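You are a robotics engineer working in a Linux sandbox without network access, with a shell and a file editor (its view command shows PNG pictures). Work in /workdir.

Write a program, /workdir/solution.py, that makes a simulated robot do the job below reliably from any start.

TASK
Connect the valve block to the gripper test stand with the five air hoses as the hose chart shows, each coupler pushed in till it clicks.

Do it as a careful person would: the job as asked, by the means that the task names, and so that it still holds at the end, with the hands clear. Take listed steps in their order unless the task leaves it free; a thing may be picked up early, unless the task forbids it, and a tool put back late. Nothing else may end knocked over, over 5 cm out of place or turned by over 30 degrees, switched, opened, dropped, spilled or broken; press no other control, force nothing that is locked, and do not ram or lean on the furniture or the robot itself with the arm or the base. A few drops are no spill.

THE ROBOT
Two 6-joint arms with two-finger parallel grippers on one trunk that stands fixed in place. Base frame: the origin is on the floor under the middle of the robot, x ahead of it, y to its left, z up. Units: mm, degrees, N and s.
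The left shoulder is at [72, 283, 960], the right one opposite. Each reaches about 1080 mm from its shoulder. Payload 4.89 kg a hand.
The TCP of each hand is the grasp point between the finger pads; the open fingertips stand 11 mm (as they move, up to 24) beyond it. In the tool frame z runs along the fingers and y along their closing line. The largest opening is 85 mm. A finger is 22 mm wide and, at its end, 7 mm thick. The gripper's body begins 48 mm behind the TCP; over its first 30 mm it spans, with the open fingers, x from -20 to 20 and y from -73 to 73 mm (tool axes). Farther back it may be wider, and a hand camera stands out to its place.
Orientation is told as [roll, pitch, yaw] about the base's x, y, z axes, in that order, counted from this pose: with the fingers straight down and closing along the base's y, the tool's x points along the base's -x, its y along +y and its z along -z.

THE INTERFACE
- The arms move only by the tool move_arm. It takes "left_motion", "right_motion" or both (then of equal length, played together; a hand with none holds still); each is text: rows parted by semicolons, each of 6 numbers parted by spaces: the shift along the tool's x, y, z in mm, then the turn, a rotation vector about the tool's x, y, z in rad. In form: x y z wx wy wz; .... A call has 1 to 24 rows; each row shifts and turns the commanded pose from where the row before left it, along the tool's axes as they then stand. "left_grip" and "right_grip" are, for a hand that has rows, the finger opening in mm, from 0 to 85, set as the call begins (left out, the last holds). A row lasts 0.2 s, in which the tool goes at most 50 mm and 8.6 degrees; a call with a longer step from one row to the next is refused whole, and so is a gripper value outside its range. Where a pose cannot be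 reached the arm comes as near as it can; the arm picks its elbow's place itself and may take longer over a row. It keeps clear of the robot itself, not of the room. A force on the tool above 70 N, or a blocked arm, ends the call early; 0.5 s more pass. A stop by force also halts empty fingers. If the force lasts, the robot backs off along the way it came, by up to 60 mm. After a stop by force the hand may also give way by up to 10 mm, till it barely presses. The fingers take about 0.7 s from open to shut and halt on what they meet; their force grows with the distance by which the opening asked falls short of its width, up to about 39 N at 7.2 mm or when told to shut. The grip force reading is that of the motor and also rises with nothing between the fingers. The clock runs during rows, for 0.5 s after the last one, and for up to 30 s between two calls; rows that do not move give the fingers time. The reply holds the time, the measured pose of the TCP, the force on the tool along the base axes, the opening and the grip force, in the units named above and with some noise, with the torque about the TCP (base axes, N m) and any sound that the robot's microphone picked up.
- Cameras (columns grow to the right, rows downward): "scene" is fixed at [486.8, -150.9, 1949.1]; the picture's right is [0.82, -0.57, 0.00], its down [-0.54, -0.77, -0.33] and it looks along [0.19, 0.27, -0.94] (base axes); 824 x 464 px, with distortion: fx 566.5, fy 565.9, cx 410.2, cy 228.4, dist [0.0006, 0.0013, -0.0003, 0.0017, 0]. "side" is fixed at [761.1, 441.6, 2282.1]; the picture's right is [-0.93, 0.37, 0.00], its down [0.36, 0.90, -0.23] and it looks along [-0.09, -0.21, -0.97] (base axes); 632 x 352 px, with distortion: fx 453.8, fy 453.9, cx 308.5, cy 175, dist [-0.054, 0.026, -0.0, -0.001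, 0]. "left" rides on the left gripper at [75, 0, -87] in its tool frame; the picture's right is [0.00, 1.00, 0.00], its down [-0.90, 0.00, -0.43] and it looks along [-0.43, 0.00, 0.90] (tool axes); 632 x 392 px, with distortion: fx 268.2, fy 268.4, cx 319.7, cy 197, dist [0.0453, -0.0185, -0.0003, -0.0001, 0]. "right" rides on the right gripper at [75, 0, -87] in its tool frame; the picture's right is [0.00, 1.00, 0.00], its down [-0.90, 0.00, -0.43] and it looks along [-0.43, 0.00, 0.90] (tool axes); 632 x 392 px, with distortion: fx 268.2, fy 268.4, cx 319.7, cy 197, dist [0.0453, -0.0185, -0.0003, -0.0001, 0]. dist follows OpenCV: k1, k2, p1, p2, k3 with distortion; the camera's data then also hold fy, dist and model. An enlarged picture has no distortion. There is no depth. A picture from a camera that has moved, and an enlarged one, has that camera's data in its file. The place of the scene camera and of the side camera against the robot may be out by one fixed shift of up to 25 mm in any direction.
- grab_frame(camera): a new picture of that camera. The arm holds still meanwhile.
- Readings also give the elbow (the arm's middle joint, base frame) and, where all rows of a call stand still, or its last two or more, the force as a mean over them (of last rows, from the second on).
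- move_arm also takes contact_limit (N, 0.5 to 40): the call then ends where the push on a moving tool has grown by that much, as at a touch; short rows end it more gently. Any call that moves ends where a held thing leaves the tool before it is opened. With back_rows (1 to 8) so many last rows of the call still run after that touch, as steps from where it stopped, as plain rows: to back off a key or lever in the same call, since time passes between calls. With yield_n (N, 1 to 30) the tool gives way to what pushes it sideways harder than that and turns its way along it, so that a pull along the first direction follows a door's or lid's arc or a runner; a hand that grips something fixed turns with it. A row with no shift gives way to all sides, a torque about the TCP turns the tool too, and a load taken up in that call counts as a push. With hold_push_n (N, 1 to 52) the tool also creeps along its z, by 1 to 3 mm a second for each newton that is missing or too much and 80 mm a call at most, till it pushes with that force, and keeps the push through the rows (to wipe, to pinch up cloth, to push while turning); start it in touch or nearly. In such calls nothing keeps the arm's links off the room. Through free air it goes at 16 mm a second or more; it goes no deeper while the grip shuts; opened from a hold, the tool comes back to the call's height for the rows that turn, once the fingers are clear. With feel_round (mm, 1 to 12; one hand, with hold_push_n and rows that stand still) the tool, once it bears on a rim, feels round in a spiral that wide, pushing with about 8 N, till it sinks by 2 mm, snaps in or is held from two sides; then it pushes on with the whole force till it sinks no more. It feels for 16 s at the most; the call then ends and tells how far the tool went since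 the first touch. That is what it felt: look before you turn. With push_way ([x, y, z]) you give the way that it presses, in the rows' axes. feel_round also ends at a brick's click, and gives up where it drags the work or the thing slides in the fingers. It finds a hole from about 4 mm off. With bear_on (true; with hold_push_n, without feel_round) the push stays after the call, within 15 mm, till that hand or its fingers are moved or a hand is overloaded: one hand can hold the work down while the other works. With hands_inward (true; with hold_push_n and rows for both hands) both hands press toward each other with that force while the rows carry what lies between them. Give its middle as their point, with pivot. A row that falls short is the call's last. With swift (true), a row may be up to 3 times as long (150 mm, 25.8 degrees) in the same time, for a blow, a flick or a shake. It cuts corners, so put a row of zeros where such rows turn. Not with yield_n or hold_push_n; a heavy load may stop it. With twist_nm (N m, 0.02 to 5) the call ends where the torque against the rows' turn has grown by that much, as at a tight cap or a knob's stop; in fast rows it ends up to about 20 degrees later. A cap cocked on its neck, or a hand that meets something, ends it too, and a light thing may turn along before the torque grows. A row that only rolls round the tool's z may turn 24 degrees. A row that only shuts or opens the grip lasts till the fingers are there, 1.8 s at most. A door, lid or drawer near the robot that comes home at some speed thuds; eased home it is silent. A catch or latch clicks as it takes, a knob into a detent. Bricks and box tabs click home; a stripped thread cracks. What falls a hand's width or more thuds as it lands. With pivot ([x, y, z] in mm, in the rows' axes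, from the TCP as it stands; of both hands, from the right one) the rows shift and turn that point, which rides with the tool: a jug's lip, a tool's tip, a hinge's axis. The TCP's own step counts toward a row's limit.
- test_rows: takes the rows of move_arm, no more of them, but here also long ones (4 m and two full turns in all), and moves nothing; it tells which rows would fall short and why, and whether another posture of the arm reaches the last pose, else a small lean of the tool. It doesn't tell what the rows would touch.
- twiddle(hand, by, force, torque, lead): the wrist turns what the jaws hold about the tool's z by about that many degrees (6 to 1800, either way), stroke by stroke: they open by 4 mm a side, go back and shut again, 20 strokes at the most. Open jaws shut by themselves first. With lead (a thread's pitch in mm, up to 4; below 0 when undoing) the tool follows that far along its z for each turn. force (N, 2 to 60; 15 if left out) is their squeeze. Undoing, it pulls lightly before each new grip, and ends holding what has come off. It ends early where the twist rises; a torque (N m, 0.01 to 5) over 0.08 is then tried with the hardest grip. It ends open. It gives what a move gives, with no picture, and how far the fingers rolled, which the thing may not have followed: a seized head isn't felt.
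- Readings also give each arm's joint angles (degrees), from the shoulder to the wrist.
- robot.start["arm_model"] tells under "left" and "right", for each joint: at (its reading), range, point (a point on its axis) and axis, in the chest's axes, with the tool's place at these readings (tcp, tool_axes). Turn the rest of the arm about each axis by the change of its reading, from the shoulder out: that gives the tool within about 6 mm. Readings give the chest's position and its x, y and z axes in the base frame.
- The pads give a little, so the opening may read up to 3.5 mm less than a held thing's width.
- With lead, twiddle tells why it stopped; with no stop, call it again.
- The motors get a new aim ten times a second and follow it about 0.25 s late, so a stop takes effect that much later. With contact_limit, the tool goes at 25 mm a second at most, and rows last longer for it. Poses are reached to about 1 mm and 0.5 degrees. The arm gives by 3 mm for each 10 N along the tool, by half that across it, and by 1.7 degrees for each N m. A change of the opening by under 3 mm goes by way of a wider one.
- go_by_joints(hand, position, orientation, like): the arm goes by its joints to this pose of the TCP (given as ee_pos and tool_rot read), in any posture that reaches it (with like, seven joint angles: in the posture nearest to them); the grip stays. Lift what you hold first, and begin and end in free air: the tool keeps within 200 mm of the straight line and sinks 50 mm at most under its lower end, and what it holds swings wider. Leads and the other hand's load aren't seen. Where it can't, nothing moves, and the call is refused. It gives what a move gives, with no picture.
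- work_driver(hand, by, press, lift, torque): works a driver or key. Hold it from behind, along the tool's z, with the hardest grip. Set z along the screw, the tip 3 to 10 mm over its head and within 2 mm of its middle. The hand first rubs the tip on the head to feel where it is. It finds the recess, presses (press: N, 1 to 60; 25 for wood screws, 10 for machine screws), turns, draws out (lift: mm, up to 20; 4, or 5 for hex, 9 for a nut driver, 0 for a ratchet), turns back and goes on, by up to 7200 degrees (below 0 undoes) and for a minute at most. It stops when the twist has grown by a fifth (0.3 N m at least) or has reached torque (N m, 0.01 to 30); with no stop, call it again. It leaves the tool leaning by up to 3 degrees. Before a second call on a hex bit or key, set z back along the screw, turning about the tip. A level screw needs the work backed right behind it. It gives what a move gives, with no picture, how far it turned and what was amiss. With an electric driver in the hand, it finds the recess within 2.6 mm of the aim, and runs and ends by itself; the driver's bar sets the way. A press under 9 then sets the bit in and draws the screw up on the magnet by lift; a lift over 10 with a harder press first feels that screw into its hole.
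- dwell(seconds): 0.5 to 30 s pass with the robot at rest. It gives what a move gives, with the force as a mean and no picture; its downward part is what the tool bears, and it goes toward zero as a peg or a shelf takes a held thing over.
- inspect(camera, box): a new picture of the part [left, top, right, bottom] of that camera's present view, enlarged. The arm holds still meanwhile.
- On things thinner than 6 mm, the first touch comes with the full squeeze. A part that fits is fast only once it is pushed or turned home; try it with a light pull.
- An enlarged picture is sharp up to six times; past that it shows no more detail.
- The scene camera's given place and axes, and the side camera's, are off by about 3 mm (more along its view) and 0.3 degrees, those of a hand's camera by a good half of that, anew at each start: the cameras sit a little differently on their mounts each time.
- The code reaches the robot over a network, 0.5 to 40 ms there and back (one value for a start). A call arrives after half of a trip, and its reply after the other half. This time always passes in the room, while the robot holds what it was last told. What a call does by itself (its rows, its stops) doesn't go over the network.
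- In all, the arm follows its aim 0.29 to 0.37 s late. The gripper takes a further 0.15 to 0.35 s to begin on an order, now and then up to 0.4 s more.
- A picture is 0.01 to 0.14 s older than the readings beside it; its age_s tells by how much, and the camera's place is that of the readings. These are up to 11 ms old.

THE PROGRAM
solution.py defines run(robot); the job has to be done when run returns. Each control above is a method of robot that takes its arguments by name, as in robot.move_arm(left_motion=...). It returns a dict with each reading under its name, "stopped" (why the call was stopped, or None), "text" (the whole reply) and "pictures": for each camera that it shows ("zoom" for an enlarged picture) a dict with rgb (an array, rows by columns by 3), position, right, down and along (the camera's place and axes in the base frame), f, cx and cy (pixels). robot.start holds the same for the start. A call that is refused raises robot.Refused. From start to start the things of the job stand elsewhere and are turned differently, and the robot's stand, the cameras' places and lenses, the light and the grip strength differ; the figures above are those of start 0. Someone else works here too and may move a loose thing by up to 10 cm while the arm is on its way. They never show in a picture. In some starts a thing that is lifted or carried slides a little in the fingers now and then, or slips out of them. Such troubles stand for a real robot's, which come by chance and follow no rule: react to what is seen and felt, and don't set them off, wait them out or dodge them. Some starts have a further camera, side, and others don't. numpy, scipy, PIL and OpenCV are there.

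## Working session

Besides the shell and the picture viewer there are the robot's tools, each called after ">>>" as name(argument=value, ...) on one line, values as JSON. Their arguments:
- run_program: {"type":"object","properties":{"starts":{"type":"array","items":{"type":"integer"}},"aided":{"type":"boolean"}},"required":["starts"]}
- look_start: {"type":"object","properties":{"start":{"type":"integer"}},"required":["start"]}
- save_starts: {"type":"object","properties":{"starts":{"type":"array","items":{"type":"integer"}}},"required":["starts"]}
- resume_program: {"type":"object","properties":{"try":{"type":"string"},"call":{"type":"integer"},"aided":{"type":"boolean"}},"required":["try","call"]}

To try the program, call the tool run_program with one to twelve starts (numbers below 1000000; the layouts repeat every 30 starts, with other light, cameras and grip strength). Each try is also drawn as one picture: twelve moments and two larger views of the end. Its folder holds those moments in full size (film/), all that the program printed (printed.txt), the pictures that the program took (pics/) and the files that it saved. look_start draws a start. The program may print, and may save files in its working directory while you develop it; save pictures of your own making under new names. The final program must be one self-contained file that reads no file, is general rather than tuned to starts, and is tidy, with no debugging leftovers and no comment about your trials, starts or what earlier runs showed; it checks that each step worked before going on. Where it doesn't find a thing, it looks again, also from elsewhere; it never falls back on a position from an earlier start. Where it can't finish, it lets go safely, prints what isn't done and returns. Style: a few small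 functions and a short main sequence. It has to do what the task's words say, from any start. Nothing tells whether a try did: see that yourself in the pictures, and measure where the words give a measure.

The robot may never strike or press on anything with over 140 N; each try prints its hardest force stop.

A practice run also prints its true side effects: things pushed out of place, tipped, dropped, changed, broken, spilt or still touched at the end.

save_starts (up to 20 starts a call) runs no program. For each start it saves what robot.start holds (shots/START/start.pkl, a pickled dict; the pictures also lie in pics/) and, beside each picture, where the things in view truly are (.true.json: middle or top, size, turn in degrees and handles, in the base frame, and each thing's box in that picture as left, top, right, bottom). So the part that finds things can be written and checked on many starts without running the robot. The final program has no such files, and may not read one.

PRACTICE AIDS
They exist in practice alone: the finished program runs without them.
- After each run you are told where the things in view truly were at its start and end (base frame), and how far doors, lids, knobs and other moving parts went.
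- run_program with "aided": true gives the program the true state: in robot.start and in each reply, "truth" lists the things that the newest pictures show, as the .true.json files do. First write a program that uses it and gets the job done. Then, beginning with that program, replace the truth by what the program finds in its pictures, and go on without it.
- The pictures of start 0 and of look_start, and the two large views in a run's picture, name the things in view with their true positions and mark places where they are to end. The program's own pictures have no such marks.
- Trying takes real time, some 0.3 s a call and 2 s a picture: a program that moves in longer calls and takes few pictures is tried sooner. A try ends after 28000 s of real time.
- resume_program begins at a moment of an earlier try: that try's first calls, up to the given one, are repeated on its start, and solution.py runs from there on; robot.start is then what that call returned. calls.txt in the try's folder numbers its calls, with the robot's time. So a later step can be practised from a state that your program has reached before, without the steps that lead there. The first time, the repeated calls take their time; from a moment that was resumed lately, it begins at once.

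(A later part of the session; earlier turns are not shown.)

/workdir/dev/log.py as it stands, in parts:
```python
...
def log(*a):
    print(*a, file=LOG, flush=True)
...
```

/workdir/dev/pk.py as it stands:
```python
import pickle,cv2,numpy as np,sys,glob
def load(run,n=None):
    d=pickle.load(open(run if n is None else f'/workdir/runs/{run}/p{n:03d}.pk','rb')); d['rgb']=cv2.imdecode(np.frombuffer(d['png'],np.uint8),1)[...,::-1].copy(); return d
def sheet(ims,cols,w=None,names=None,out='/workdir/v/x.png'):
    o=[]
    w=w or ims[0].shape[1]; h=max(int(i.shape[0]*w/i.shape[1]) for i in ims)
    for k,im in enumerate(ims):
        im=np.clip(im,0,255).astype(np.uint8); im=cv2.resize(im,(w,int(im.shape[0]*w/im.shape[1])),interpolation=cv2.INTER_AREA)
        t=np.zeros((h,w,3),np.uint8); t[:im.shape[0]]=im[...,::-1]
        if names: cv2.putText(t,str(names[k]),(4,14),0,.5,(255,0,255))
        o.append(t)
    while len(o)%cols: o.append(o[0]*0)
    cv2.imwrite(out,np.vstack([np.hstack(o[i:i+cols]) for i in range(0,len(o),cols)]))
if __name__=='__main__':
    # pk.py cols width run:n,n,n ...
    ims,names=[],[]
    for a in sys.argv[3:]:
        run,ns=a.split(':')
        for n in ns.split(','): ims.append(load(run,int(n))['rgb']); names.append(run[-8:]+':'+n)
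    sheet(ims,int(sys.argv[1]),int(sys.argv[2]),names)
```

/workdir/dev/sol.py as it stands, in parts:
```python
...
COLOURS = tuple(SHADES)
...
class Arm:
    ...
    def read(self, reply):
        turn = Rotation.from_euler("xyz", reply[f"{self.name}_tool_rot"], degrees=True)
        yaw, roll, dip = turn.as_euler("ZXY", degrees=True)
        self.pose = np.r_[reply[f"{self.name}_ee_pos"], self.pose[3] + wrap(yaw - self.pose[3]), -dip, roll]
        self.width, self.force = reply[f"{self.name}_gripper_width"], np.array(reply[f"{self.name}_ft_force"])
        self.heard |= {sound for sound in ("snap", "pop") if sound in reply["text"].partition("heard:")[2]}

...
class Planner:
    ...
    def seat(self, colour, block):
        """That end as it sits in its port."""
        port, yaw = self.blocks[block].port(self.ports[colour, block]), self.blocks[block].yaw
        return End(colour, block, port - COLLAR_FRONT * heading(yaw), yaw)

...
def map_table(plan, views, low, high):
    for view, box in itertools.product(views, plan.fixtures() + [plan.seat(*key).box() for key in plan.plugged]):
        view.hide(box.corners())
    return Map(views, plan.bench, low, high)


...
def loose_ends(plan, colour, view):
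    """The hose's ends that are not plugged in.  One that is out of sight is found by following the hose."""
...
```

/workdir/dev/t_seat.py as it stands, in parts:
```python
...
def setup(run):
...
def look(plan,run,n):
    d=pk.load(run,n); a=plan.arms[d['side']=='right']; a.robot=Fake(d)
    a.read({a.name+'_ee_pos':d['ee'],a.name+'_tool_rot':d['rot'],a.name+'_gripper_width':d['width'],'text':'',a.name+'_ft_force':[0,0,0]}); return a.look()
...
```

View /workdir/v/a.png

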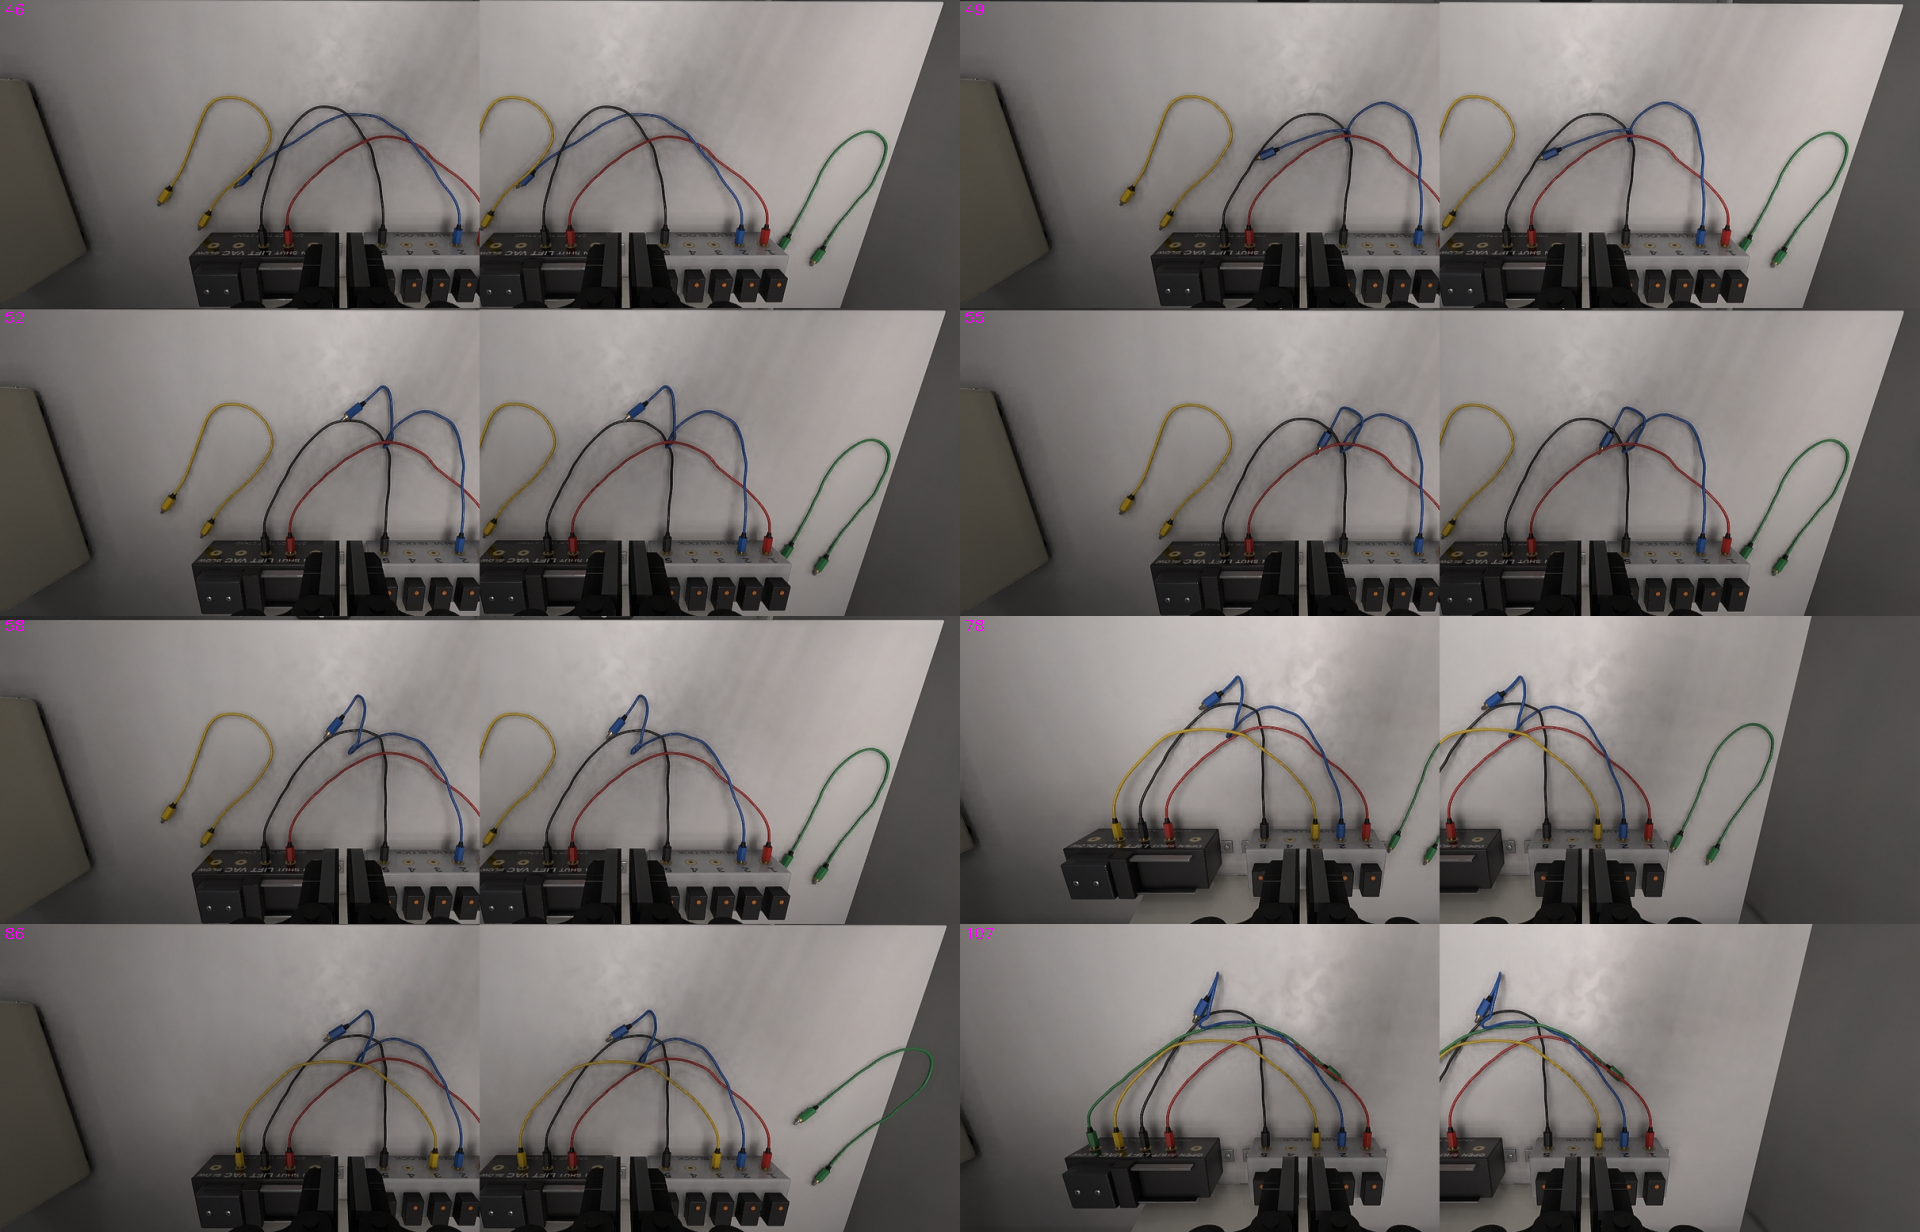

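View /workdir/v/b.png

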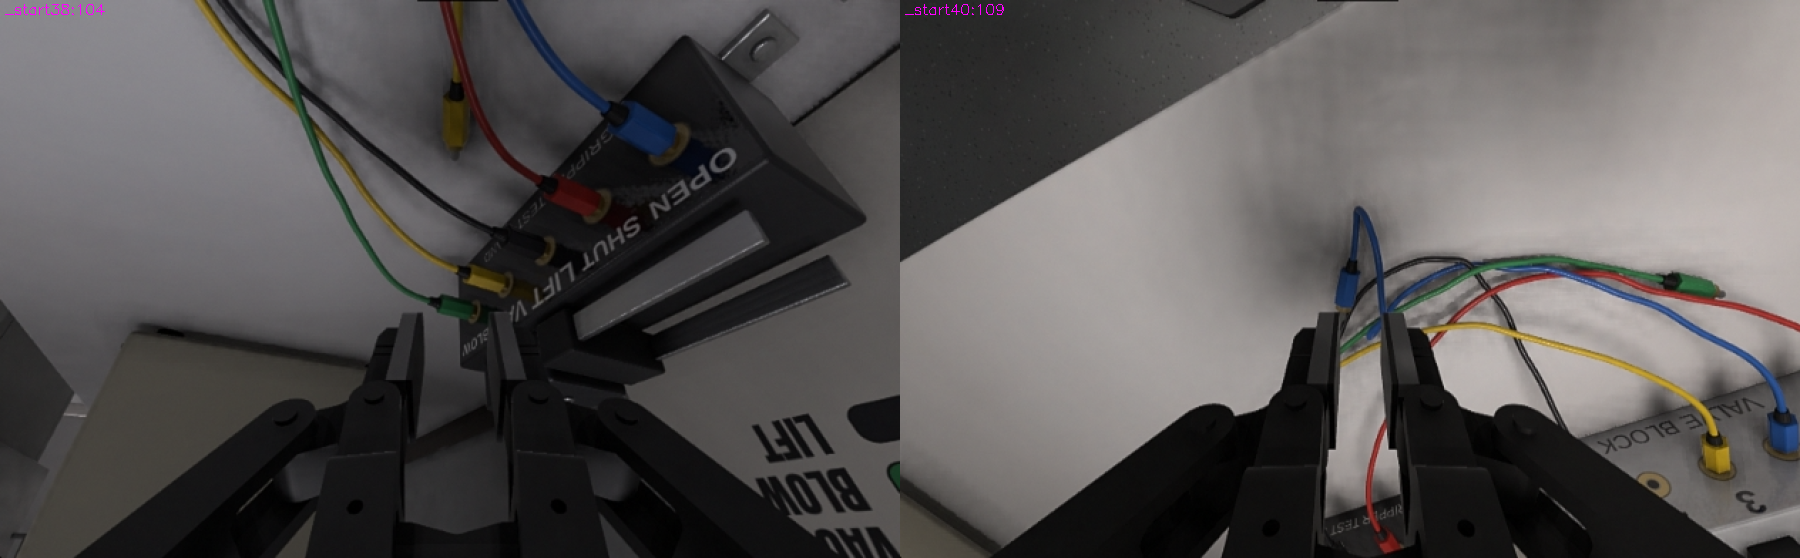

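```bash
cd /workdir && cat dev/t_map.py | head -40; cat > dev/replay.py <<'EOF'
# rebuilds the planner's state at each survey of a run
import sys,re,glob; sys.path.insert(0,'dev')
from t_seat import *
sol.log=lambda *a:None
def states(run):
    """yields (index, plan, move line, following lines); plan.table is rebuilt lazily by plan.load()"""
    plan=setup(run); L=open(f'runs/{run}/log.txt').read().split('\n'); pics=[]; k=0; key=None
    for i,l in enumerate(L):
        m=re.match(r'  \[\d+\] picture (\d+) \w+ \[(0|302), 0,',l)
        if m: pics.append(int(m[1]))
        if l.startswith('MOVE'): key=eval(re.search(r"\(.*?\)",l)[0])
        if 'heard' in l and 'snap' in l.partition('heard')[2] and l.startswith('  ['): plan.plugged.add(key)
        if l.startswith('   seated'):
            m=re.search(r"(\(.*?\)) (-?[\d.]+)",l)
            if float(m[2])<.55: plan.plugged.discard(eval(m[1]))
        if l.startswith('ENDS'):
            def load(pics=pics):
                views=[]
                for a,b in zip(pics[::2],pics[1::2]): views=[look(plan,run,a),look(plan,run,b)]+views
                b=plan.bench; plan.table=map_table(plan,views,(b.front,b.right),(b.back,b.left)); plan.views=views
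                plan.ends=[e for c in COLOURS for e in loose_ends(plan,c,views[0])]
            plan.load=load; plan.pics=pics; j=next((j for j in range(i+1,len(L)) if L[j].startswith('ENDS')),len(L))
            yield k,plan,L[i+1],L[i+2:j]; k+=1; pics=[]
def nums(s): return [float(x) for x in re.findall(r'-?\d+\.?\d*',s)]
def draw(plan,marks=(),scale=1.0):
    """top view: far side up, left is left"""
    t=plan.table; im=np.clip(t.shades*215,0,255).astype(np.uint8); im[~t.seen]=(120,120,130)
    im=cv2.resize(np.ascontiguousarray(im[::-1,::-1]),None,fx=scale,fy=scale); H,W=t.seen.shape
    px=lambda p:(int((W-1-(p[1]-t.origin[1]))*scale),int((H-1-(p[0]-t.origin[0]))*scale))
    for a,b,c in marks:
        if b is None: cv2.circle(im,px(a),int(14*scale),c,1,cv2.LINE_AA)
        else: cv2.arrowedLine(im,px(a),px(b),c,1,cv2.LINE_AA,tipLength=8/max(8,np.linalg.norm((np.array(a)-b)[:2])))
    return im
def logged(plan,line):
    if not line.startswith('MOVE'): return []
    key=eval(re.search(r"\(.*?\)",line)[0]); arr=[np.array(nums(a)) for a in re.findall(r'\[(.*?)\]',line)]
    e=next((e for e in plan.ends if e.key==key),None)
    return ([(e.middle,None,(255,0,255))] if e else [])+[(arr[0],arr[1] if len(arr)>1 else plan.seat(*key).middle,(255,0,255))]
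if __name__=='__main__':
    # replay.py cols width run:k,k | run:h (first pull of each series)
    ims,names=[],[]
    for spec in sys.argv[3:]:
        run,ks=spec.split(':'); prev=None
        for k,plan,line,rest in states(run):
            pull=line.startswith('MOVE') and 'behind 2.0' not in line; key=line.startswith('MOVE') and re.search(r"\(.*?\)",line)[0]
            if (ks=='h' and pull and prev!=key) or str(k) in ks.split(','):
                plan.load(); ims.append(draw(plan,logged(plan,line))); names.append(f'{run[-2:]}:{k}')
            prev=pull and key
            if k>32: break
    pk.sheet(ims,int(sys.argv[1]),int(sys.argv[2]),names); print(names)
EOF
python dev/replay.py 3 660 019_start38:h 019_start44:h 019_start45:h 019_start52:h
```

```text
import sys,pickle,glob,time; sys.path.insert(0,'dev')
from sol import *
import pk,truth
np.set_printoptions(precision=1,suppress=True,linewidth=200)
class Fake:
    def __init__(s,d): s.d=d; s.start=pickle.load(open('shots/0/start.pkl','rb'))
    def grab_frame(s,camera): return {'pictures':{camera:s.d}}
def view(run,n):
    d=pk.load(run,n); a=Arm(Fake(d),d['side']); a.read({a.name+'_ee_pos':d['ee'],a.name+'_tool_rot':d['rot'],a.name+'_gripper_width':d['width'],a.name+'_ft_force':[0,0,0],'text':''}); return a.look()
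def draw(m,extra=True):
    im=np.clip(m.shades*210,0,255); im[~m.seen]=(150,150,170); im=np.ascontiguousarray(im.astype(np.uint8))
    lab=np.full(im.shape,255.)
    for c in COLOURS: lab+=m.layers[c][...,None]*(np.array(SHADES[c])**2*255-255)
    px=lambda p:tuple(int(v) for v in (p-m.origin)[1::-1].round())
    for c in COLOURS:
        for p,y in m.couplers(c):
            cv2.circle(im,px(p),3,(255,255,255),-1); cv2.line(im,px(p),px(p+40*heading(y)),(255,0,255),1)
            for q in m.trace(c,p-22*heading(y),y+180)[::2]: cv2.circle(im,px(q),1,(0,255,255),-1)
    return [im[::-1,::-1],lab[::-1,::-1]]
if __name__=='__main__':
    ims=[]
    for s in (13,15,16,17,19,20):
        run=f'012_start{s}'; f=view(run,1); bl=[fit_block(b,sight_rings(f,b)) for b in find_blocks(f)]
        bench=find_bench(view(run,7),*bl); face=bl[0].middle
        print(s,'front',round(bench.front-face[0]),'left',round(bench.left-face[1]),'right',round(bench.right),'lamp front',round(bench.boxes[0].origin[0]+bench.boxes[0].low[0]))
        t=time.time(); vs=[view(run,n) for n in (8,9,7)]
        for v in vs:
            for b in bench.boxes[4:]: v.hide(b.corners())
        m=Map(vs,bench,(bench.front,bench.right),(bench.back,bench.left)); T=truth.couplers(s); t1=time.time()-t
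        for c in COLOURS:
            o=[]
            for p,y in m.couplers(c):
                _,q,yy=min(T,key=lambda t:np.linalg.norm(t[1]-p)); o.append(f'{(p-q)[:2]} {wrap(y-yy):.0f} L{m.fit_coupler(c,p,[y],1)[0]:.2f} n{len(m.trace(c,p-22*heading(y),y+180))}')
            print('   ',c,*o)
        print('   time',round(t1,1),round(time.time()-t,1)); ims+=draw(m)
    pk.sheet(ims[:8],2,880)
['38:2', '38:6', '38:8', '38:10', '44:10', '44:12', '44:22', '44:24', '44:28', '44:32', '45:2', '45:4', '45:12', '52:2', '52:5', '52:6', '52:11', '52:13']
```

View /workdir/v/x.png

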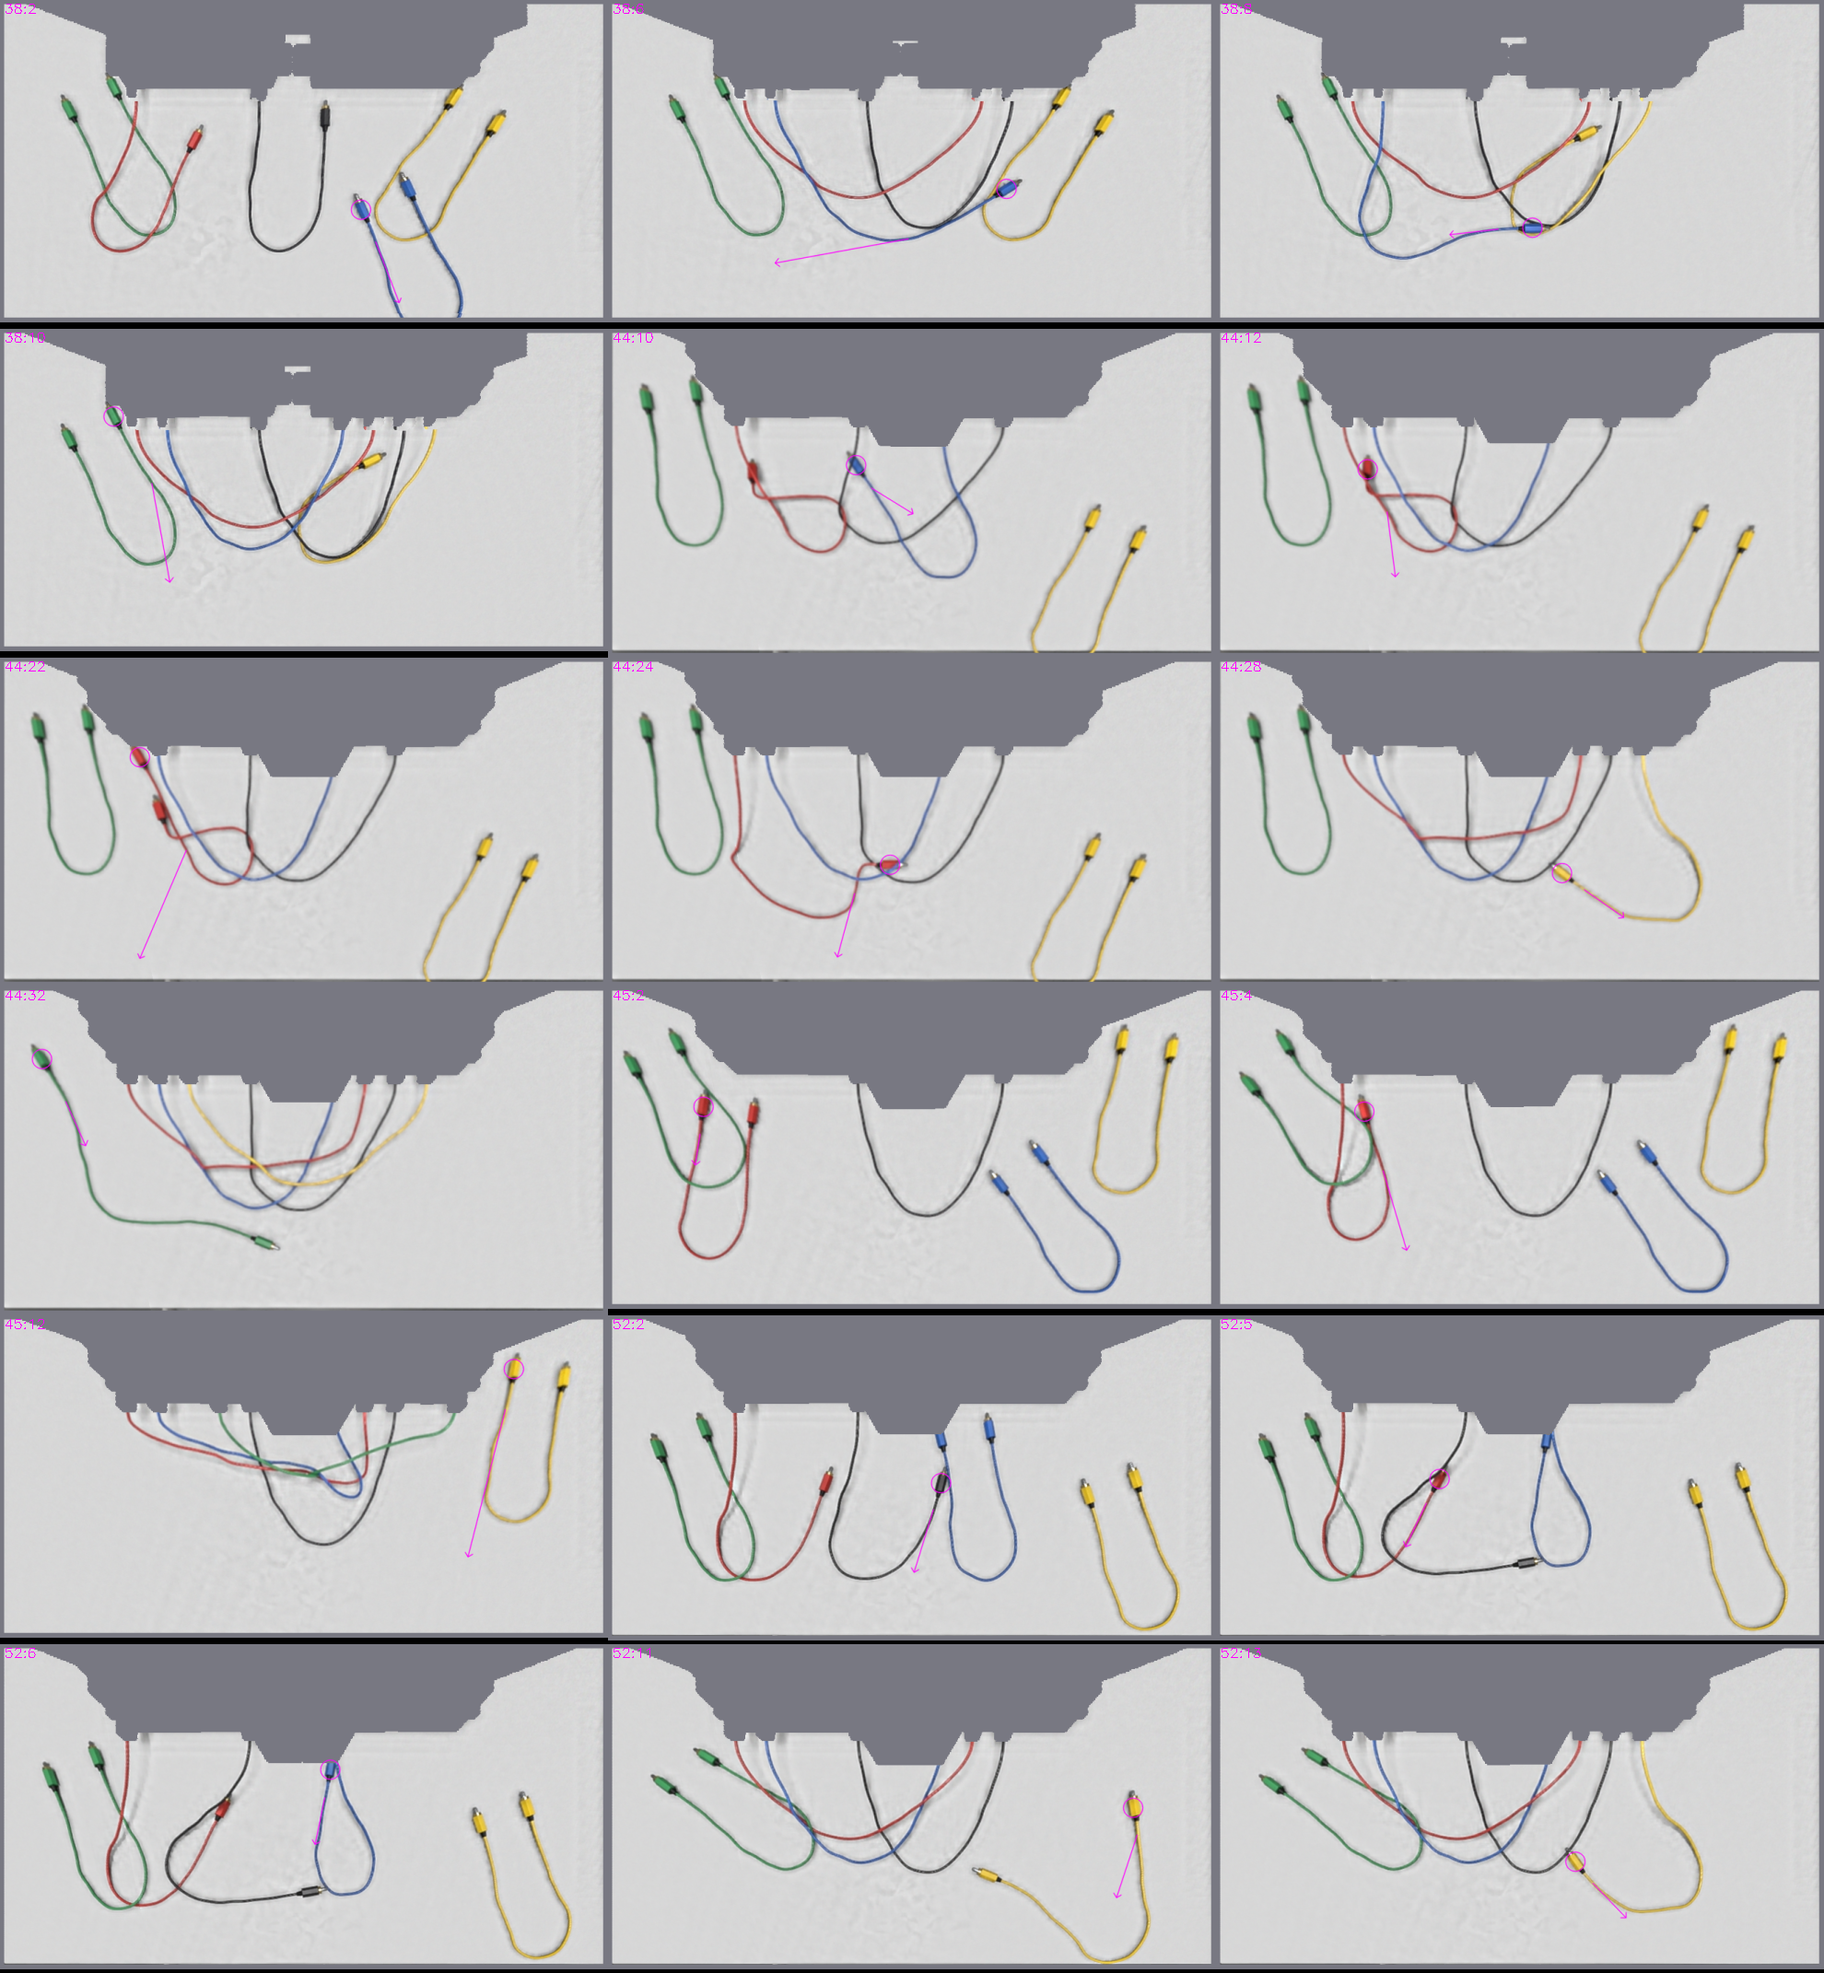

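```bash
cd /workdir && python dev/replay.py 3 640 019_start44:0,1,2,3,4,5,6,7,8,9 019_start50:8,12 019_start55:3,4,5,9 019_start60:9,10; grep -A9 "^MOVE 11" runs/019_start46/log.txt | cut -c1-200
```

```text
['44:0', '44:1', '44:2', '44:3', '44:4', '44:5', '44:6', '44:7', '44:8', '44:9', '50:8', '50:12', '55:3', '55:4', '55:5', '55:9', '60:9', '60:10']
MOVE 11 ('yellow', 0) left [ 705.1 -249.6  865.8] 2 behind 40.0 20 0 -45 to (array([ 617.7, -212.5,  865.8]), -23, 8)
  [223] t=418 l rows=11 {'left_grip': 22.0} [708.8, -252.8, 1006.1] [0.4, -20.4, -42.9] f [0.29, -0.83, 0.35] w 21.7 0.0 head pan, tilt: [5.2, 44.2]
  [224] picture 69 left None
   closer [ 705.2 -250.6  865.8] 2 was [ 705.1 -249.6  865.8] 2 room 4.221825406947978 was 4.221825406947978 reach True
  [225] t=421 l rows=7  [705.4, -251.8, 904.1] [0.4, -20.5, -42.9] f [0.2, 0.4, -1.1] w 21.7 0.0 head pan, tilt: [5.2, 44.2]
  [226] t=422 l rows=2  [706.1, -250.9, 901.1] [0.4, -20.5, -42.9] f [0.8, 0.2, -0.2] w 21.7 0.0 head pan, tilt: [5.2, 44.2]
  [227] t=424 l rows=12 {'contact_limit': 3} [706.7, -249.9, 889.0] [0.4, -20.5, -42.9] f [-1.2, 0.3, 2.0] w 21.7 0.1 head pan, tilt: [5.2, 44.2] stopped in row 11 (left hand): the force on the tool c
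   down [1.  1.2 2.9 0.2 0.5 0.4]
TROUBLE the fingers met something
  [228] t=428 l rows=13 {'contact_limit': 4} [706.8, -250.7, 950.0] [0.4, -20.5, -42.9] f [-0.7, 0.2, -0.3] w 21.7 0.1 head pan, tilt: [5.2, 44.2]
```

View /workdir/v/x.png

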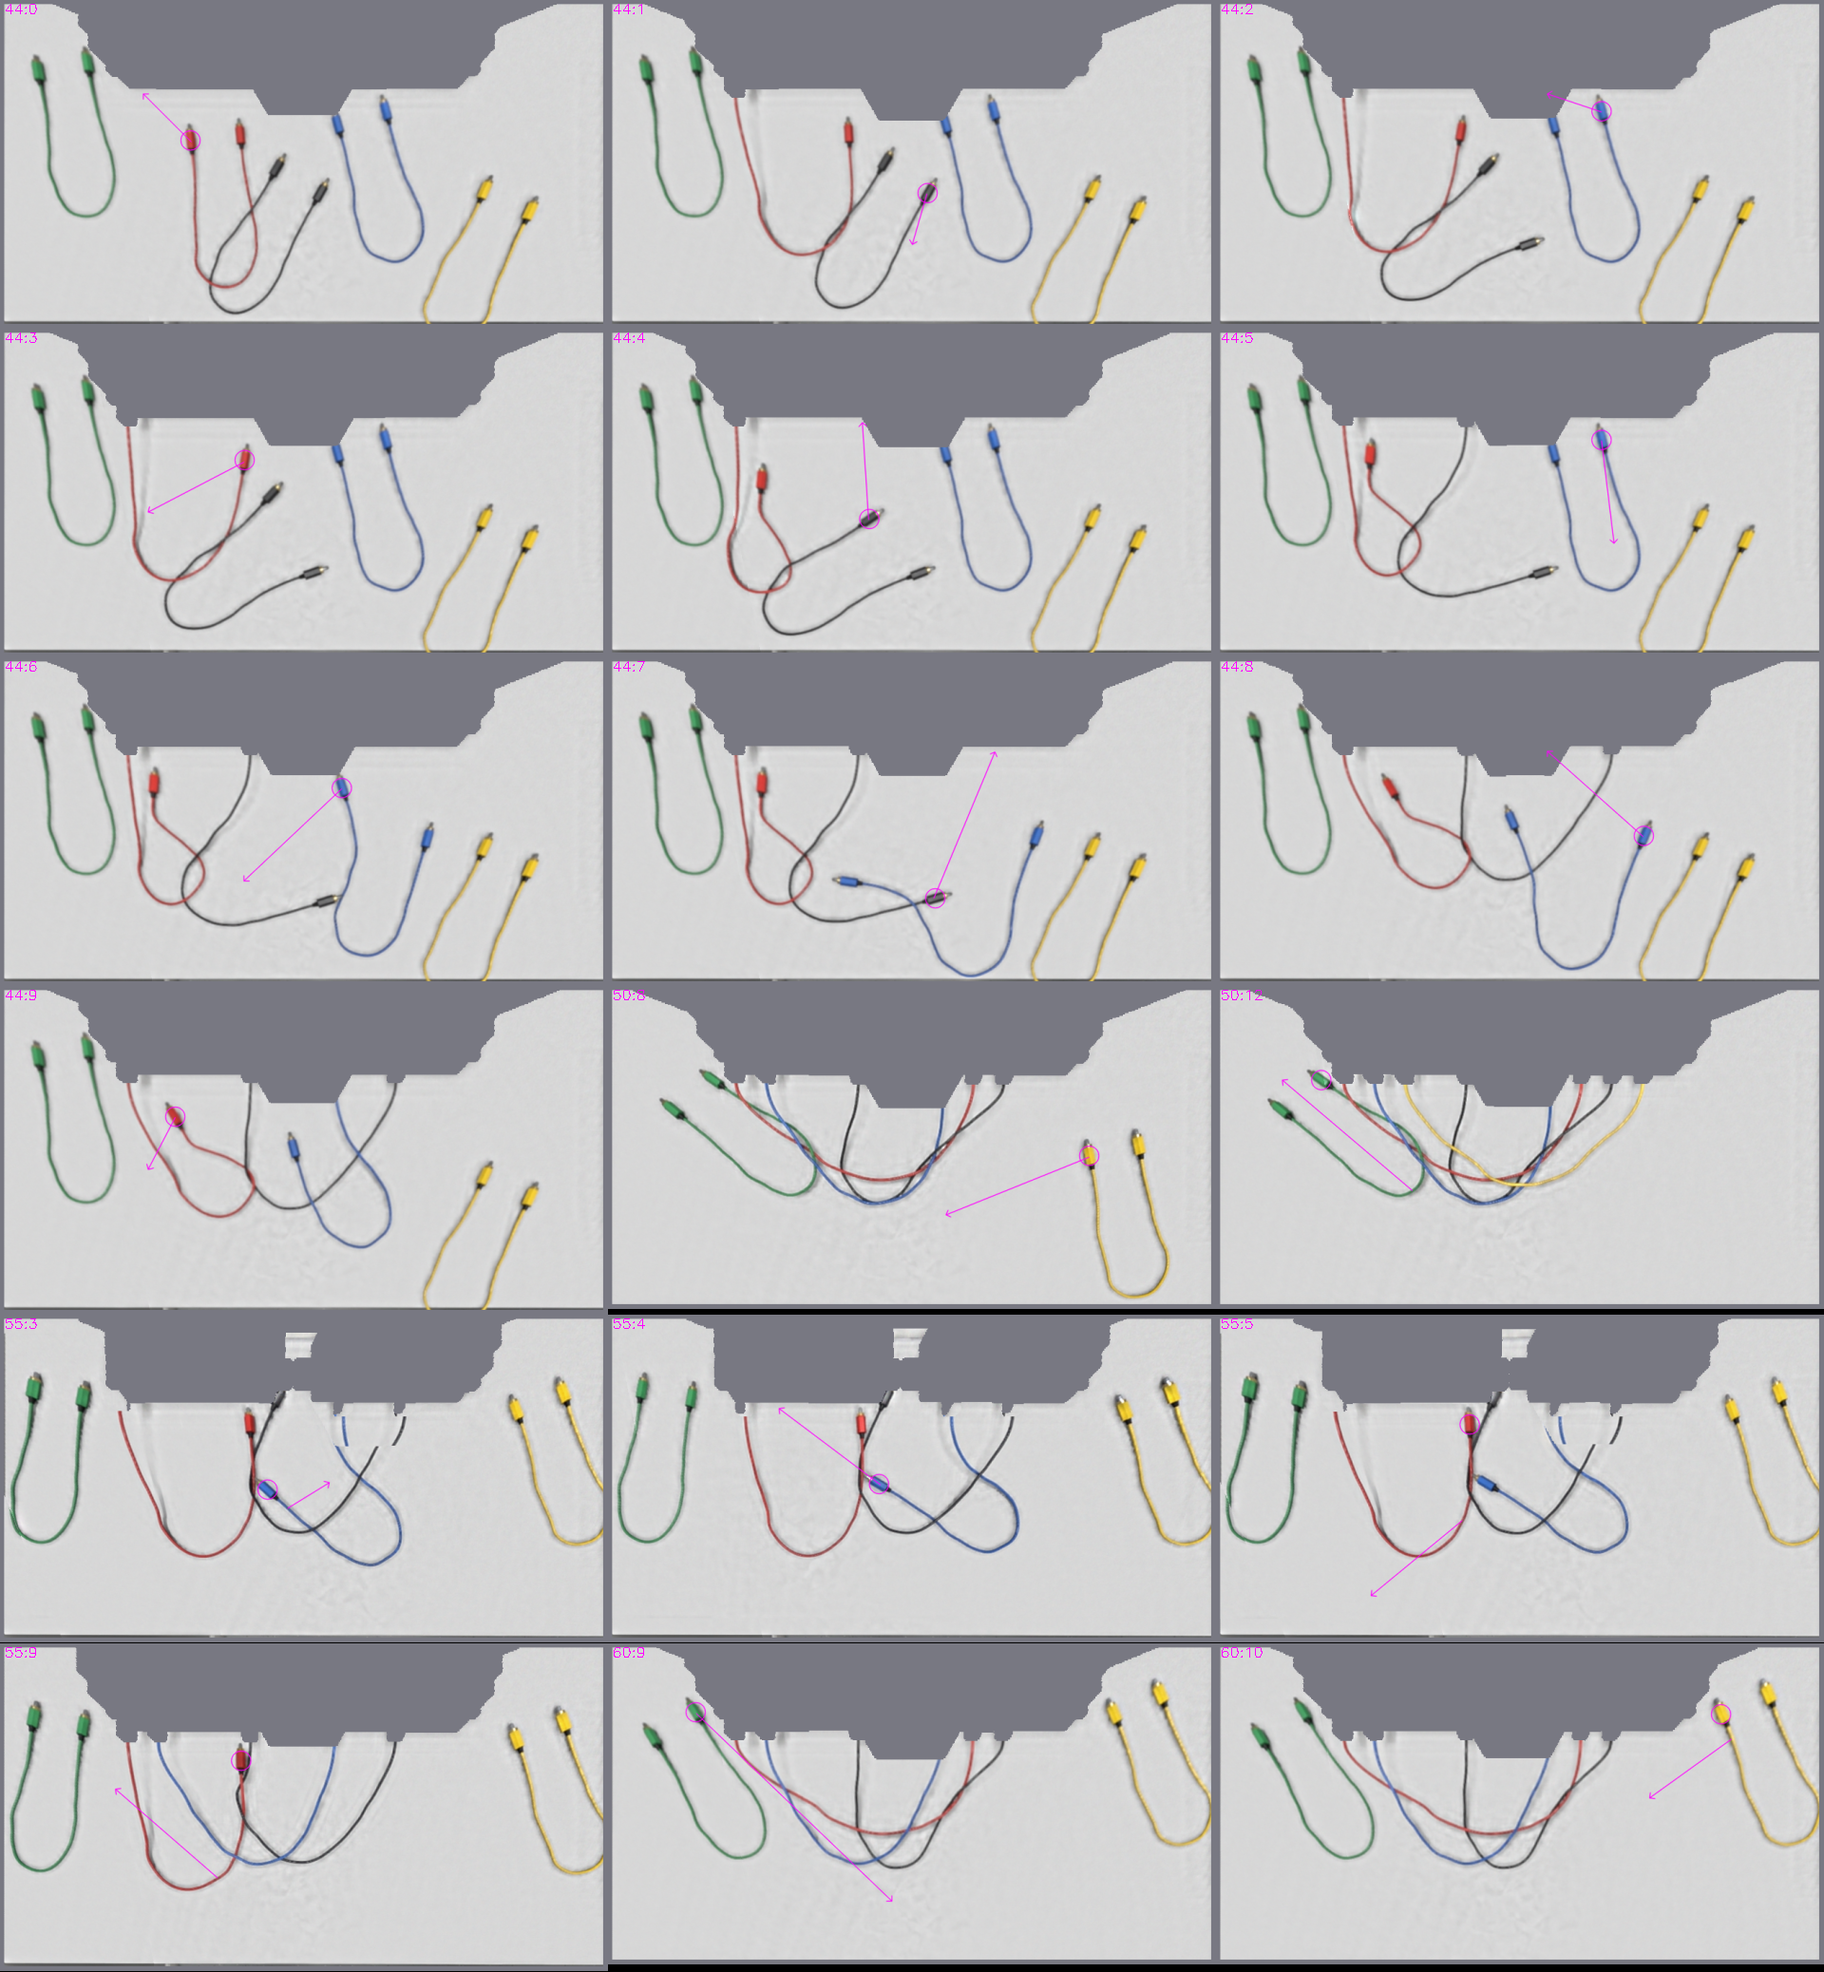

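```bash
cd /workdir && python - <<'EOF'
import glob,re,numpy as np
np.set_printoptions(precision=2,suppress=True,linewidth=200)
nums=lambda s:[float(x) for x in re.findall(r'-?\d+\.?\d*',s)]
D={};P=[]
for d in sorted(glob.glob('runs/019_*')):
    z=[]
    for l in open(d+'/log.txt'):
        if l.startswith('MOVE'): m=nums(l[l.index('behind'):])[:3]; arm=l.split(') ')[1].split()[0]
        if l.startswith('   down'):
            v=nums(l); D.setdefault((m[0]>2,m[1],m[2],arm),[]).append(v[:3])
            if m[1]<7 and m[0]==2: z.append(v[2])
        if l.startswith('   pushed ') : P.append(nums(l)[:3]+['snap' in l])
    print(d[-7:],np.array(z))
for k,v in sorted(D.items()): print(k,len(v),np.mean(v,0),np.std(v,0))
P=np.array(P); print(len(P),P[:,3].mean(),np.percentile(P[:,0],[0,5,50,95,100]),np.percentile(P[:,1],[0,5,50,95,100]),np.percentile(P[:,2],[0,5,50,95,100]))
import pickle
for f in sorted(glob.glob('shots/*/start.pkl'))[:40:3]:
    s=pickle.load(open(f,'rb')); print(s['right_ee_pos'],s['right_elbow'],s['left_ee_pos'],s['left_elbow'])
EOF
grep -B3 -A8 "left the tool" runs/019_start44/log.txt | cut -c1-250
```

```text
start36 [-0.1 -0.2 -0.1 -0.3 -0.3 -0.3 -0.1 -0.3 -0.3 -0.1 -0.2 -0.3]
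start38 [-0.2 -0.4 -0.3 -0.3 -0.1 -0.3 -0.1 -0.3 -0.3  0. ]
start40 [-0.2 -0.2 -0.3 -0.4 -0.3 -0.2 -0.3 -0.4]
start44 [ 0.  -0.1 -0.1  0.1 -0.2 -0.3  0.1  0.1 -0.1 -0.1  0.  -0.2  0.  -0.1]
start45 [0.3 0.3 0.5 0.6 0.8 0.5 0.4 0.6 0.5 0.5 0.2 0.5]
start46 [0.4 0.3 0.2 0.2 0.1 0.3 0.4 0.4 0.3 0.2]
start50 [0.1 0.4 0.1 0.1 0.3 0.1 0.  0.1 0.3]
start52 [ 0.3  0.2  0.2  0.4  0.3  0.1  0.1  0.1 -0.2 -0.   0.3]
start54 [0.  0.1 0.1 0.3 0.2 0.  0.1 0.3 0.  0.  0.1]
start55 [ 0.  -0.1 -0.1 -0.1 -0.2 -0.1 -0.1 -0.2 -0.1 -0.1]
start57 [-0.7 -0.6 -0.4 -0.5 -0.4 -0.4 -0.7 -0.5 -0.6 -0.3 -0.6 -0.5 -0.7]
start60 [-0.4 -0.1  0.  -0.1 -0.3 -0.2 -0.1 -0.1 -0.1 -0.1 -0.1 -0.1]
(False, 0.0, -9.0, 'left') 1 [ 0.2  0.  -0.2] [0. 0. 0.]
(False, 0.0, 0.0, 'left') 22 [ 0.15  0.38 -0.02] [0.84 0.85 0.33]
(False, 6.0, 0.0, 'left') 109 [-0.19 -0.02 -0.04] [0.79 0.94 0.29]
(False, 10.0, 0.0, 'left') 4 [-0.32 -0.3   0.08] [0.66 0.43 0.15]
(False, 10.0, 0.0, 'right') 1 [-0.7  0.3 -0.2] [0. 0. 0.]
(False, 14.0, -9.0, 'left') 2 [-1.45  0.8  -0.45] [0.05 0.8  0.15]
(False, 14.0, 0.0, 'left') 5 [ 0.68  0.16 -0.08] [0.89 0.55 0.15]
(False, 20.0, 0.0, 'left') 4 [-1.15 -0.75  0.13] [1.21 0.73 0.19]
(False, 30.0, 0.0, 'left') 4 [ 0.55 -0.3  -0.17] [0.59 0.16 0.29]
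(True, 0.0, 0.0, 'left') 34 [-0.14 -0.37  0.25] [0.83 0.65 0.24]
(True, 0.0, 0.0, 'right') 6 [-0.15  0.35  0.05] [0.73 0.46 0.28]
(True, 20.0, 0.0, 'left') 5 [-0.2   0.6   1.18] [0.95 1.17 1.09]
(True, 20.0, 0.0, 'right') 1 [-0.6  0.5  0.3] [0. 0. 0.]
(True, 40.0, 0.0, 'left') 1 [-0.8  0.4  0. ] [0. 0. 0.]
116 0.9741379310344828 [ 1.8   9.47 10.5  11.88 12.8 ] [-1.1 -1.   0.2  0.8  1. ] [-2.   -1.1  -0.15  0.43  1.6 ]
[459.0, -119.2, 1210.1] [54.1, -414.5, 1385.0] [535.1, 326.4, 1226.6] [43.9, 410.8, 1385.3]
[537.5, -159.6, 1173.6] [92.4, -404.6, 1382.9] [448.0, 336.9, 1152.4] [-54.5, 399.2, 1367.3]
[464.5, -97.4, 1157.1] [63.6, -409.2, 1386.3] [484.0, 283.1, 1173.5] [-6.9, 412.1, 1379.4]
[383.7, -57.9, 1253.3] [49.3, -418.7, 1381.5] [488.2, 275.3, 1203.9] [4.7, 416.1, 1379.8]
[387.6, -20.5, 1231.6] [75.3, -401.3, 1382.6] [538.4, 479.3, 1231.1] [45.8, 408.8, 1383.4]
[373.9, -104.0, 1236.4] [8.1, -439.2, 1380.3] [457.2, 324.3, 1242.2] [-30.5, 405.6, 1374.9]
[464.1, -97.8, 1176.2] [66.1, -411.0, 1385.3] [486.7, 278.0, 1231.6] [6.0, 414.3, 1380.6]
[467.2, -80.5, 1195.5] [79.0, -403.3, 1385.3] [467.9, 308.6, 1173.5] [-29.0, 407.3, 1374.9]
[384.9, -46.8, 1227.5] [49.9, -416.2, 1384.6] [533.2, 418.0, 1155.7] [26.5, 405.4, 1384.7]
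[468.6, -73.5, 1193.5] [85.0, -401.8, 1383.4] [424.0, 366.5, 1187.6] [-75.7, 381.3, 1358.8]
[379.6, -81.7, 1227.2] [24.5, -430.9, 1384.5] [501.5, 374.0, 1208.6] [0.4, 401.4, 1381.1]
[457.3, -125.6, 1224.1] [47.0, -413.1, 1385.0] [493.9, 265.0, 1211.2] [16.6, 416.1, 1380.0]
[460.6, -113.6, 1172.4] [52.7, -415.4, 1384.5] [471.9, 409.2, 1232.5] [-24.1, 386.8, 1375.6]
[380.5, -76.4, 1255.4] [37.2, -429.7, 1383.0] [488.5, 274.8, 1246.0] [15.1, 413.7, 1381.9]
  [416] t=885 l rows=24  [642.5, -39.0, 893.6] [0.1, -10.0, 94.6] f [0.0, 0.0, 0.9] w 14.0 22.8 head pan, tilt: [8.3, 43.2]
  [417] t=886 l rows=4 {'contact_limit': 4} [641.6, -37.4, 886.6] [0.1, -10.0, 94.6] f [0.4, 0.2, 0.4] w 14.0 22.4 head pan, tilt: [8.3, 43.2]
  [418] t=888 l rows=1 {'left_grip': 22.0} [641.7, -37.5, 886.9] [0.0, -10.1, 94.6] f [-0.11, -0.07, 1.2] w 23.8 3.0 head pan, tilt: [8.3, 43.2]
  [419] t=889 l rows=13 {'contact_limit': 4} [642.0, -38.0, 893.3] [0.1, -10.0, 94.6] f [0.7, -0.6, -0.4] w 22.6 0.5 head pan, tilt: [8.3, 43.2] stopped in row 4 (left hand): the held thing left the tool; the commanded pose is now the measured one
   clings [ 0.7 -0.6 -0.4]
  [420] t=891 l rows=6 {'contact_limit': 6} [657.1, -51.5, 894.6] [0.1, -10.0, 94.6] f [0.4, 0.1, -0.1] w 22.6 0.1 head pan, tilt: [8.3, 43.2]
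  [421] t=896 l rows=24 {'contact_limit': 4} [657.1, -51.5, 1002.9] [0.1, -10.0, 94.6] f [0.1, -0.5, 0.4] w 22.0 0.0 head pan, tilt: [8.3, 43.2]
  [422] t=900 l rows=16 {'left_grip': 4} [658.9, 62.1, 1227.7] [0.2, 4.9, 0.2] f [-0.74, 0.32, 0.38] w 4.2 0.1 head pan, tilt: [8.3, 43.2]
  [423] picture 113 left [0, 0, 330, 290]
  [424] picture 114 left [302, 0, 632, 290]
ENDS yellow0:644,-26,47 yellow1:662,-265,-20 green0:861,443,12 green1:873,371,11
MOVE 27 ('yellow', 1) left [ 659.7 -264.7  866.1] -20 behind 2.0 14 0 0 to None
```

View /workdir/start0/pics/000_side.png

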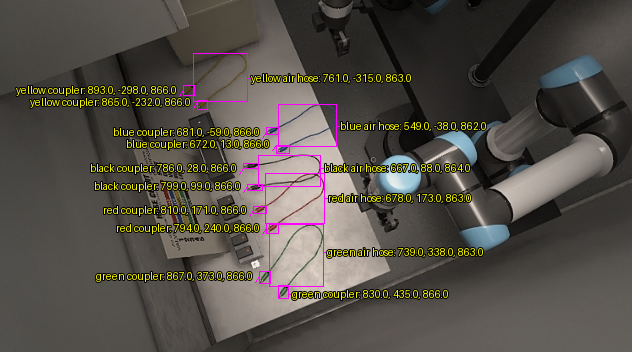

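```bash
cd /workdir && python - <<'EOF'
import sys,glob,pickle; sys.path.insert(0,'dev')
import pk,numpy as np
ims=[];names=[]
for f in sorted(glob.glob('shots/*/start.pkl')):
    s=pickle.load(open(f,'rb'))
    for c in ('scene','side'):
        if c in s['pictures']:
            p=s['pictures'][c]; q=np.array([300,-600,1200.])-p['position']; z=q@p['along']; u=p['cx']+p['f']*(q@p['right'])/z; v=p['cy']+p['f']*(q@p['down'])/z
            h,w=p['rgb'].shape[:2]
            if 60<u<w-60 and 40<v<h-40 and len(ims)<4: ims.append(p['rgb']); names.append(f'{f} {c} {u:.0f},{v:.0f}')
print(names)
if ims: pk.sheet(ims,2,700,names)
EOF
```

```text
[]
```

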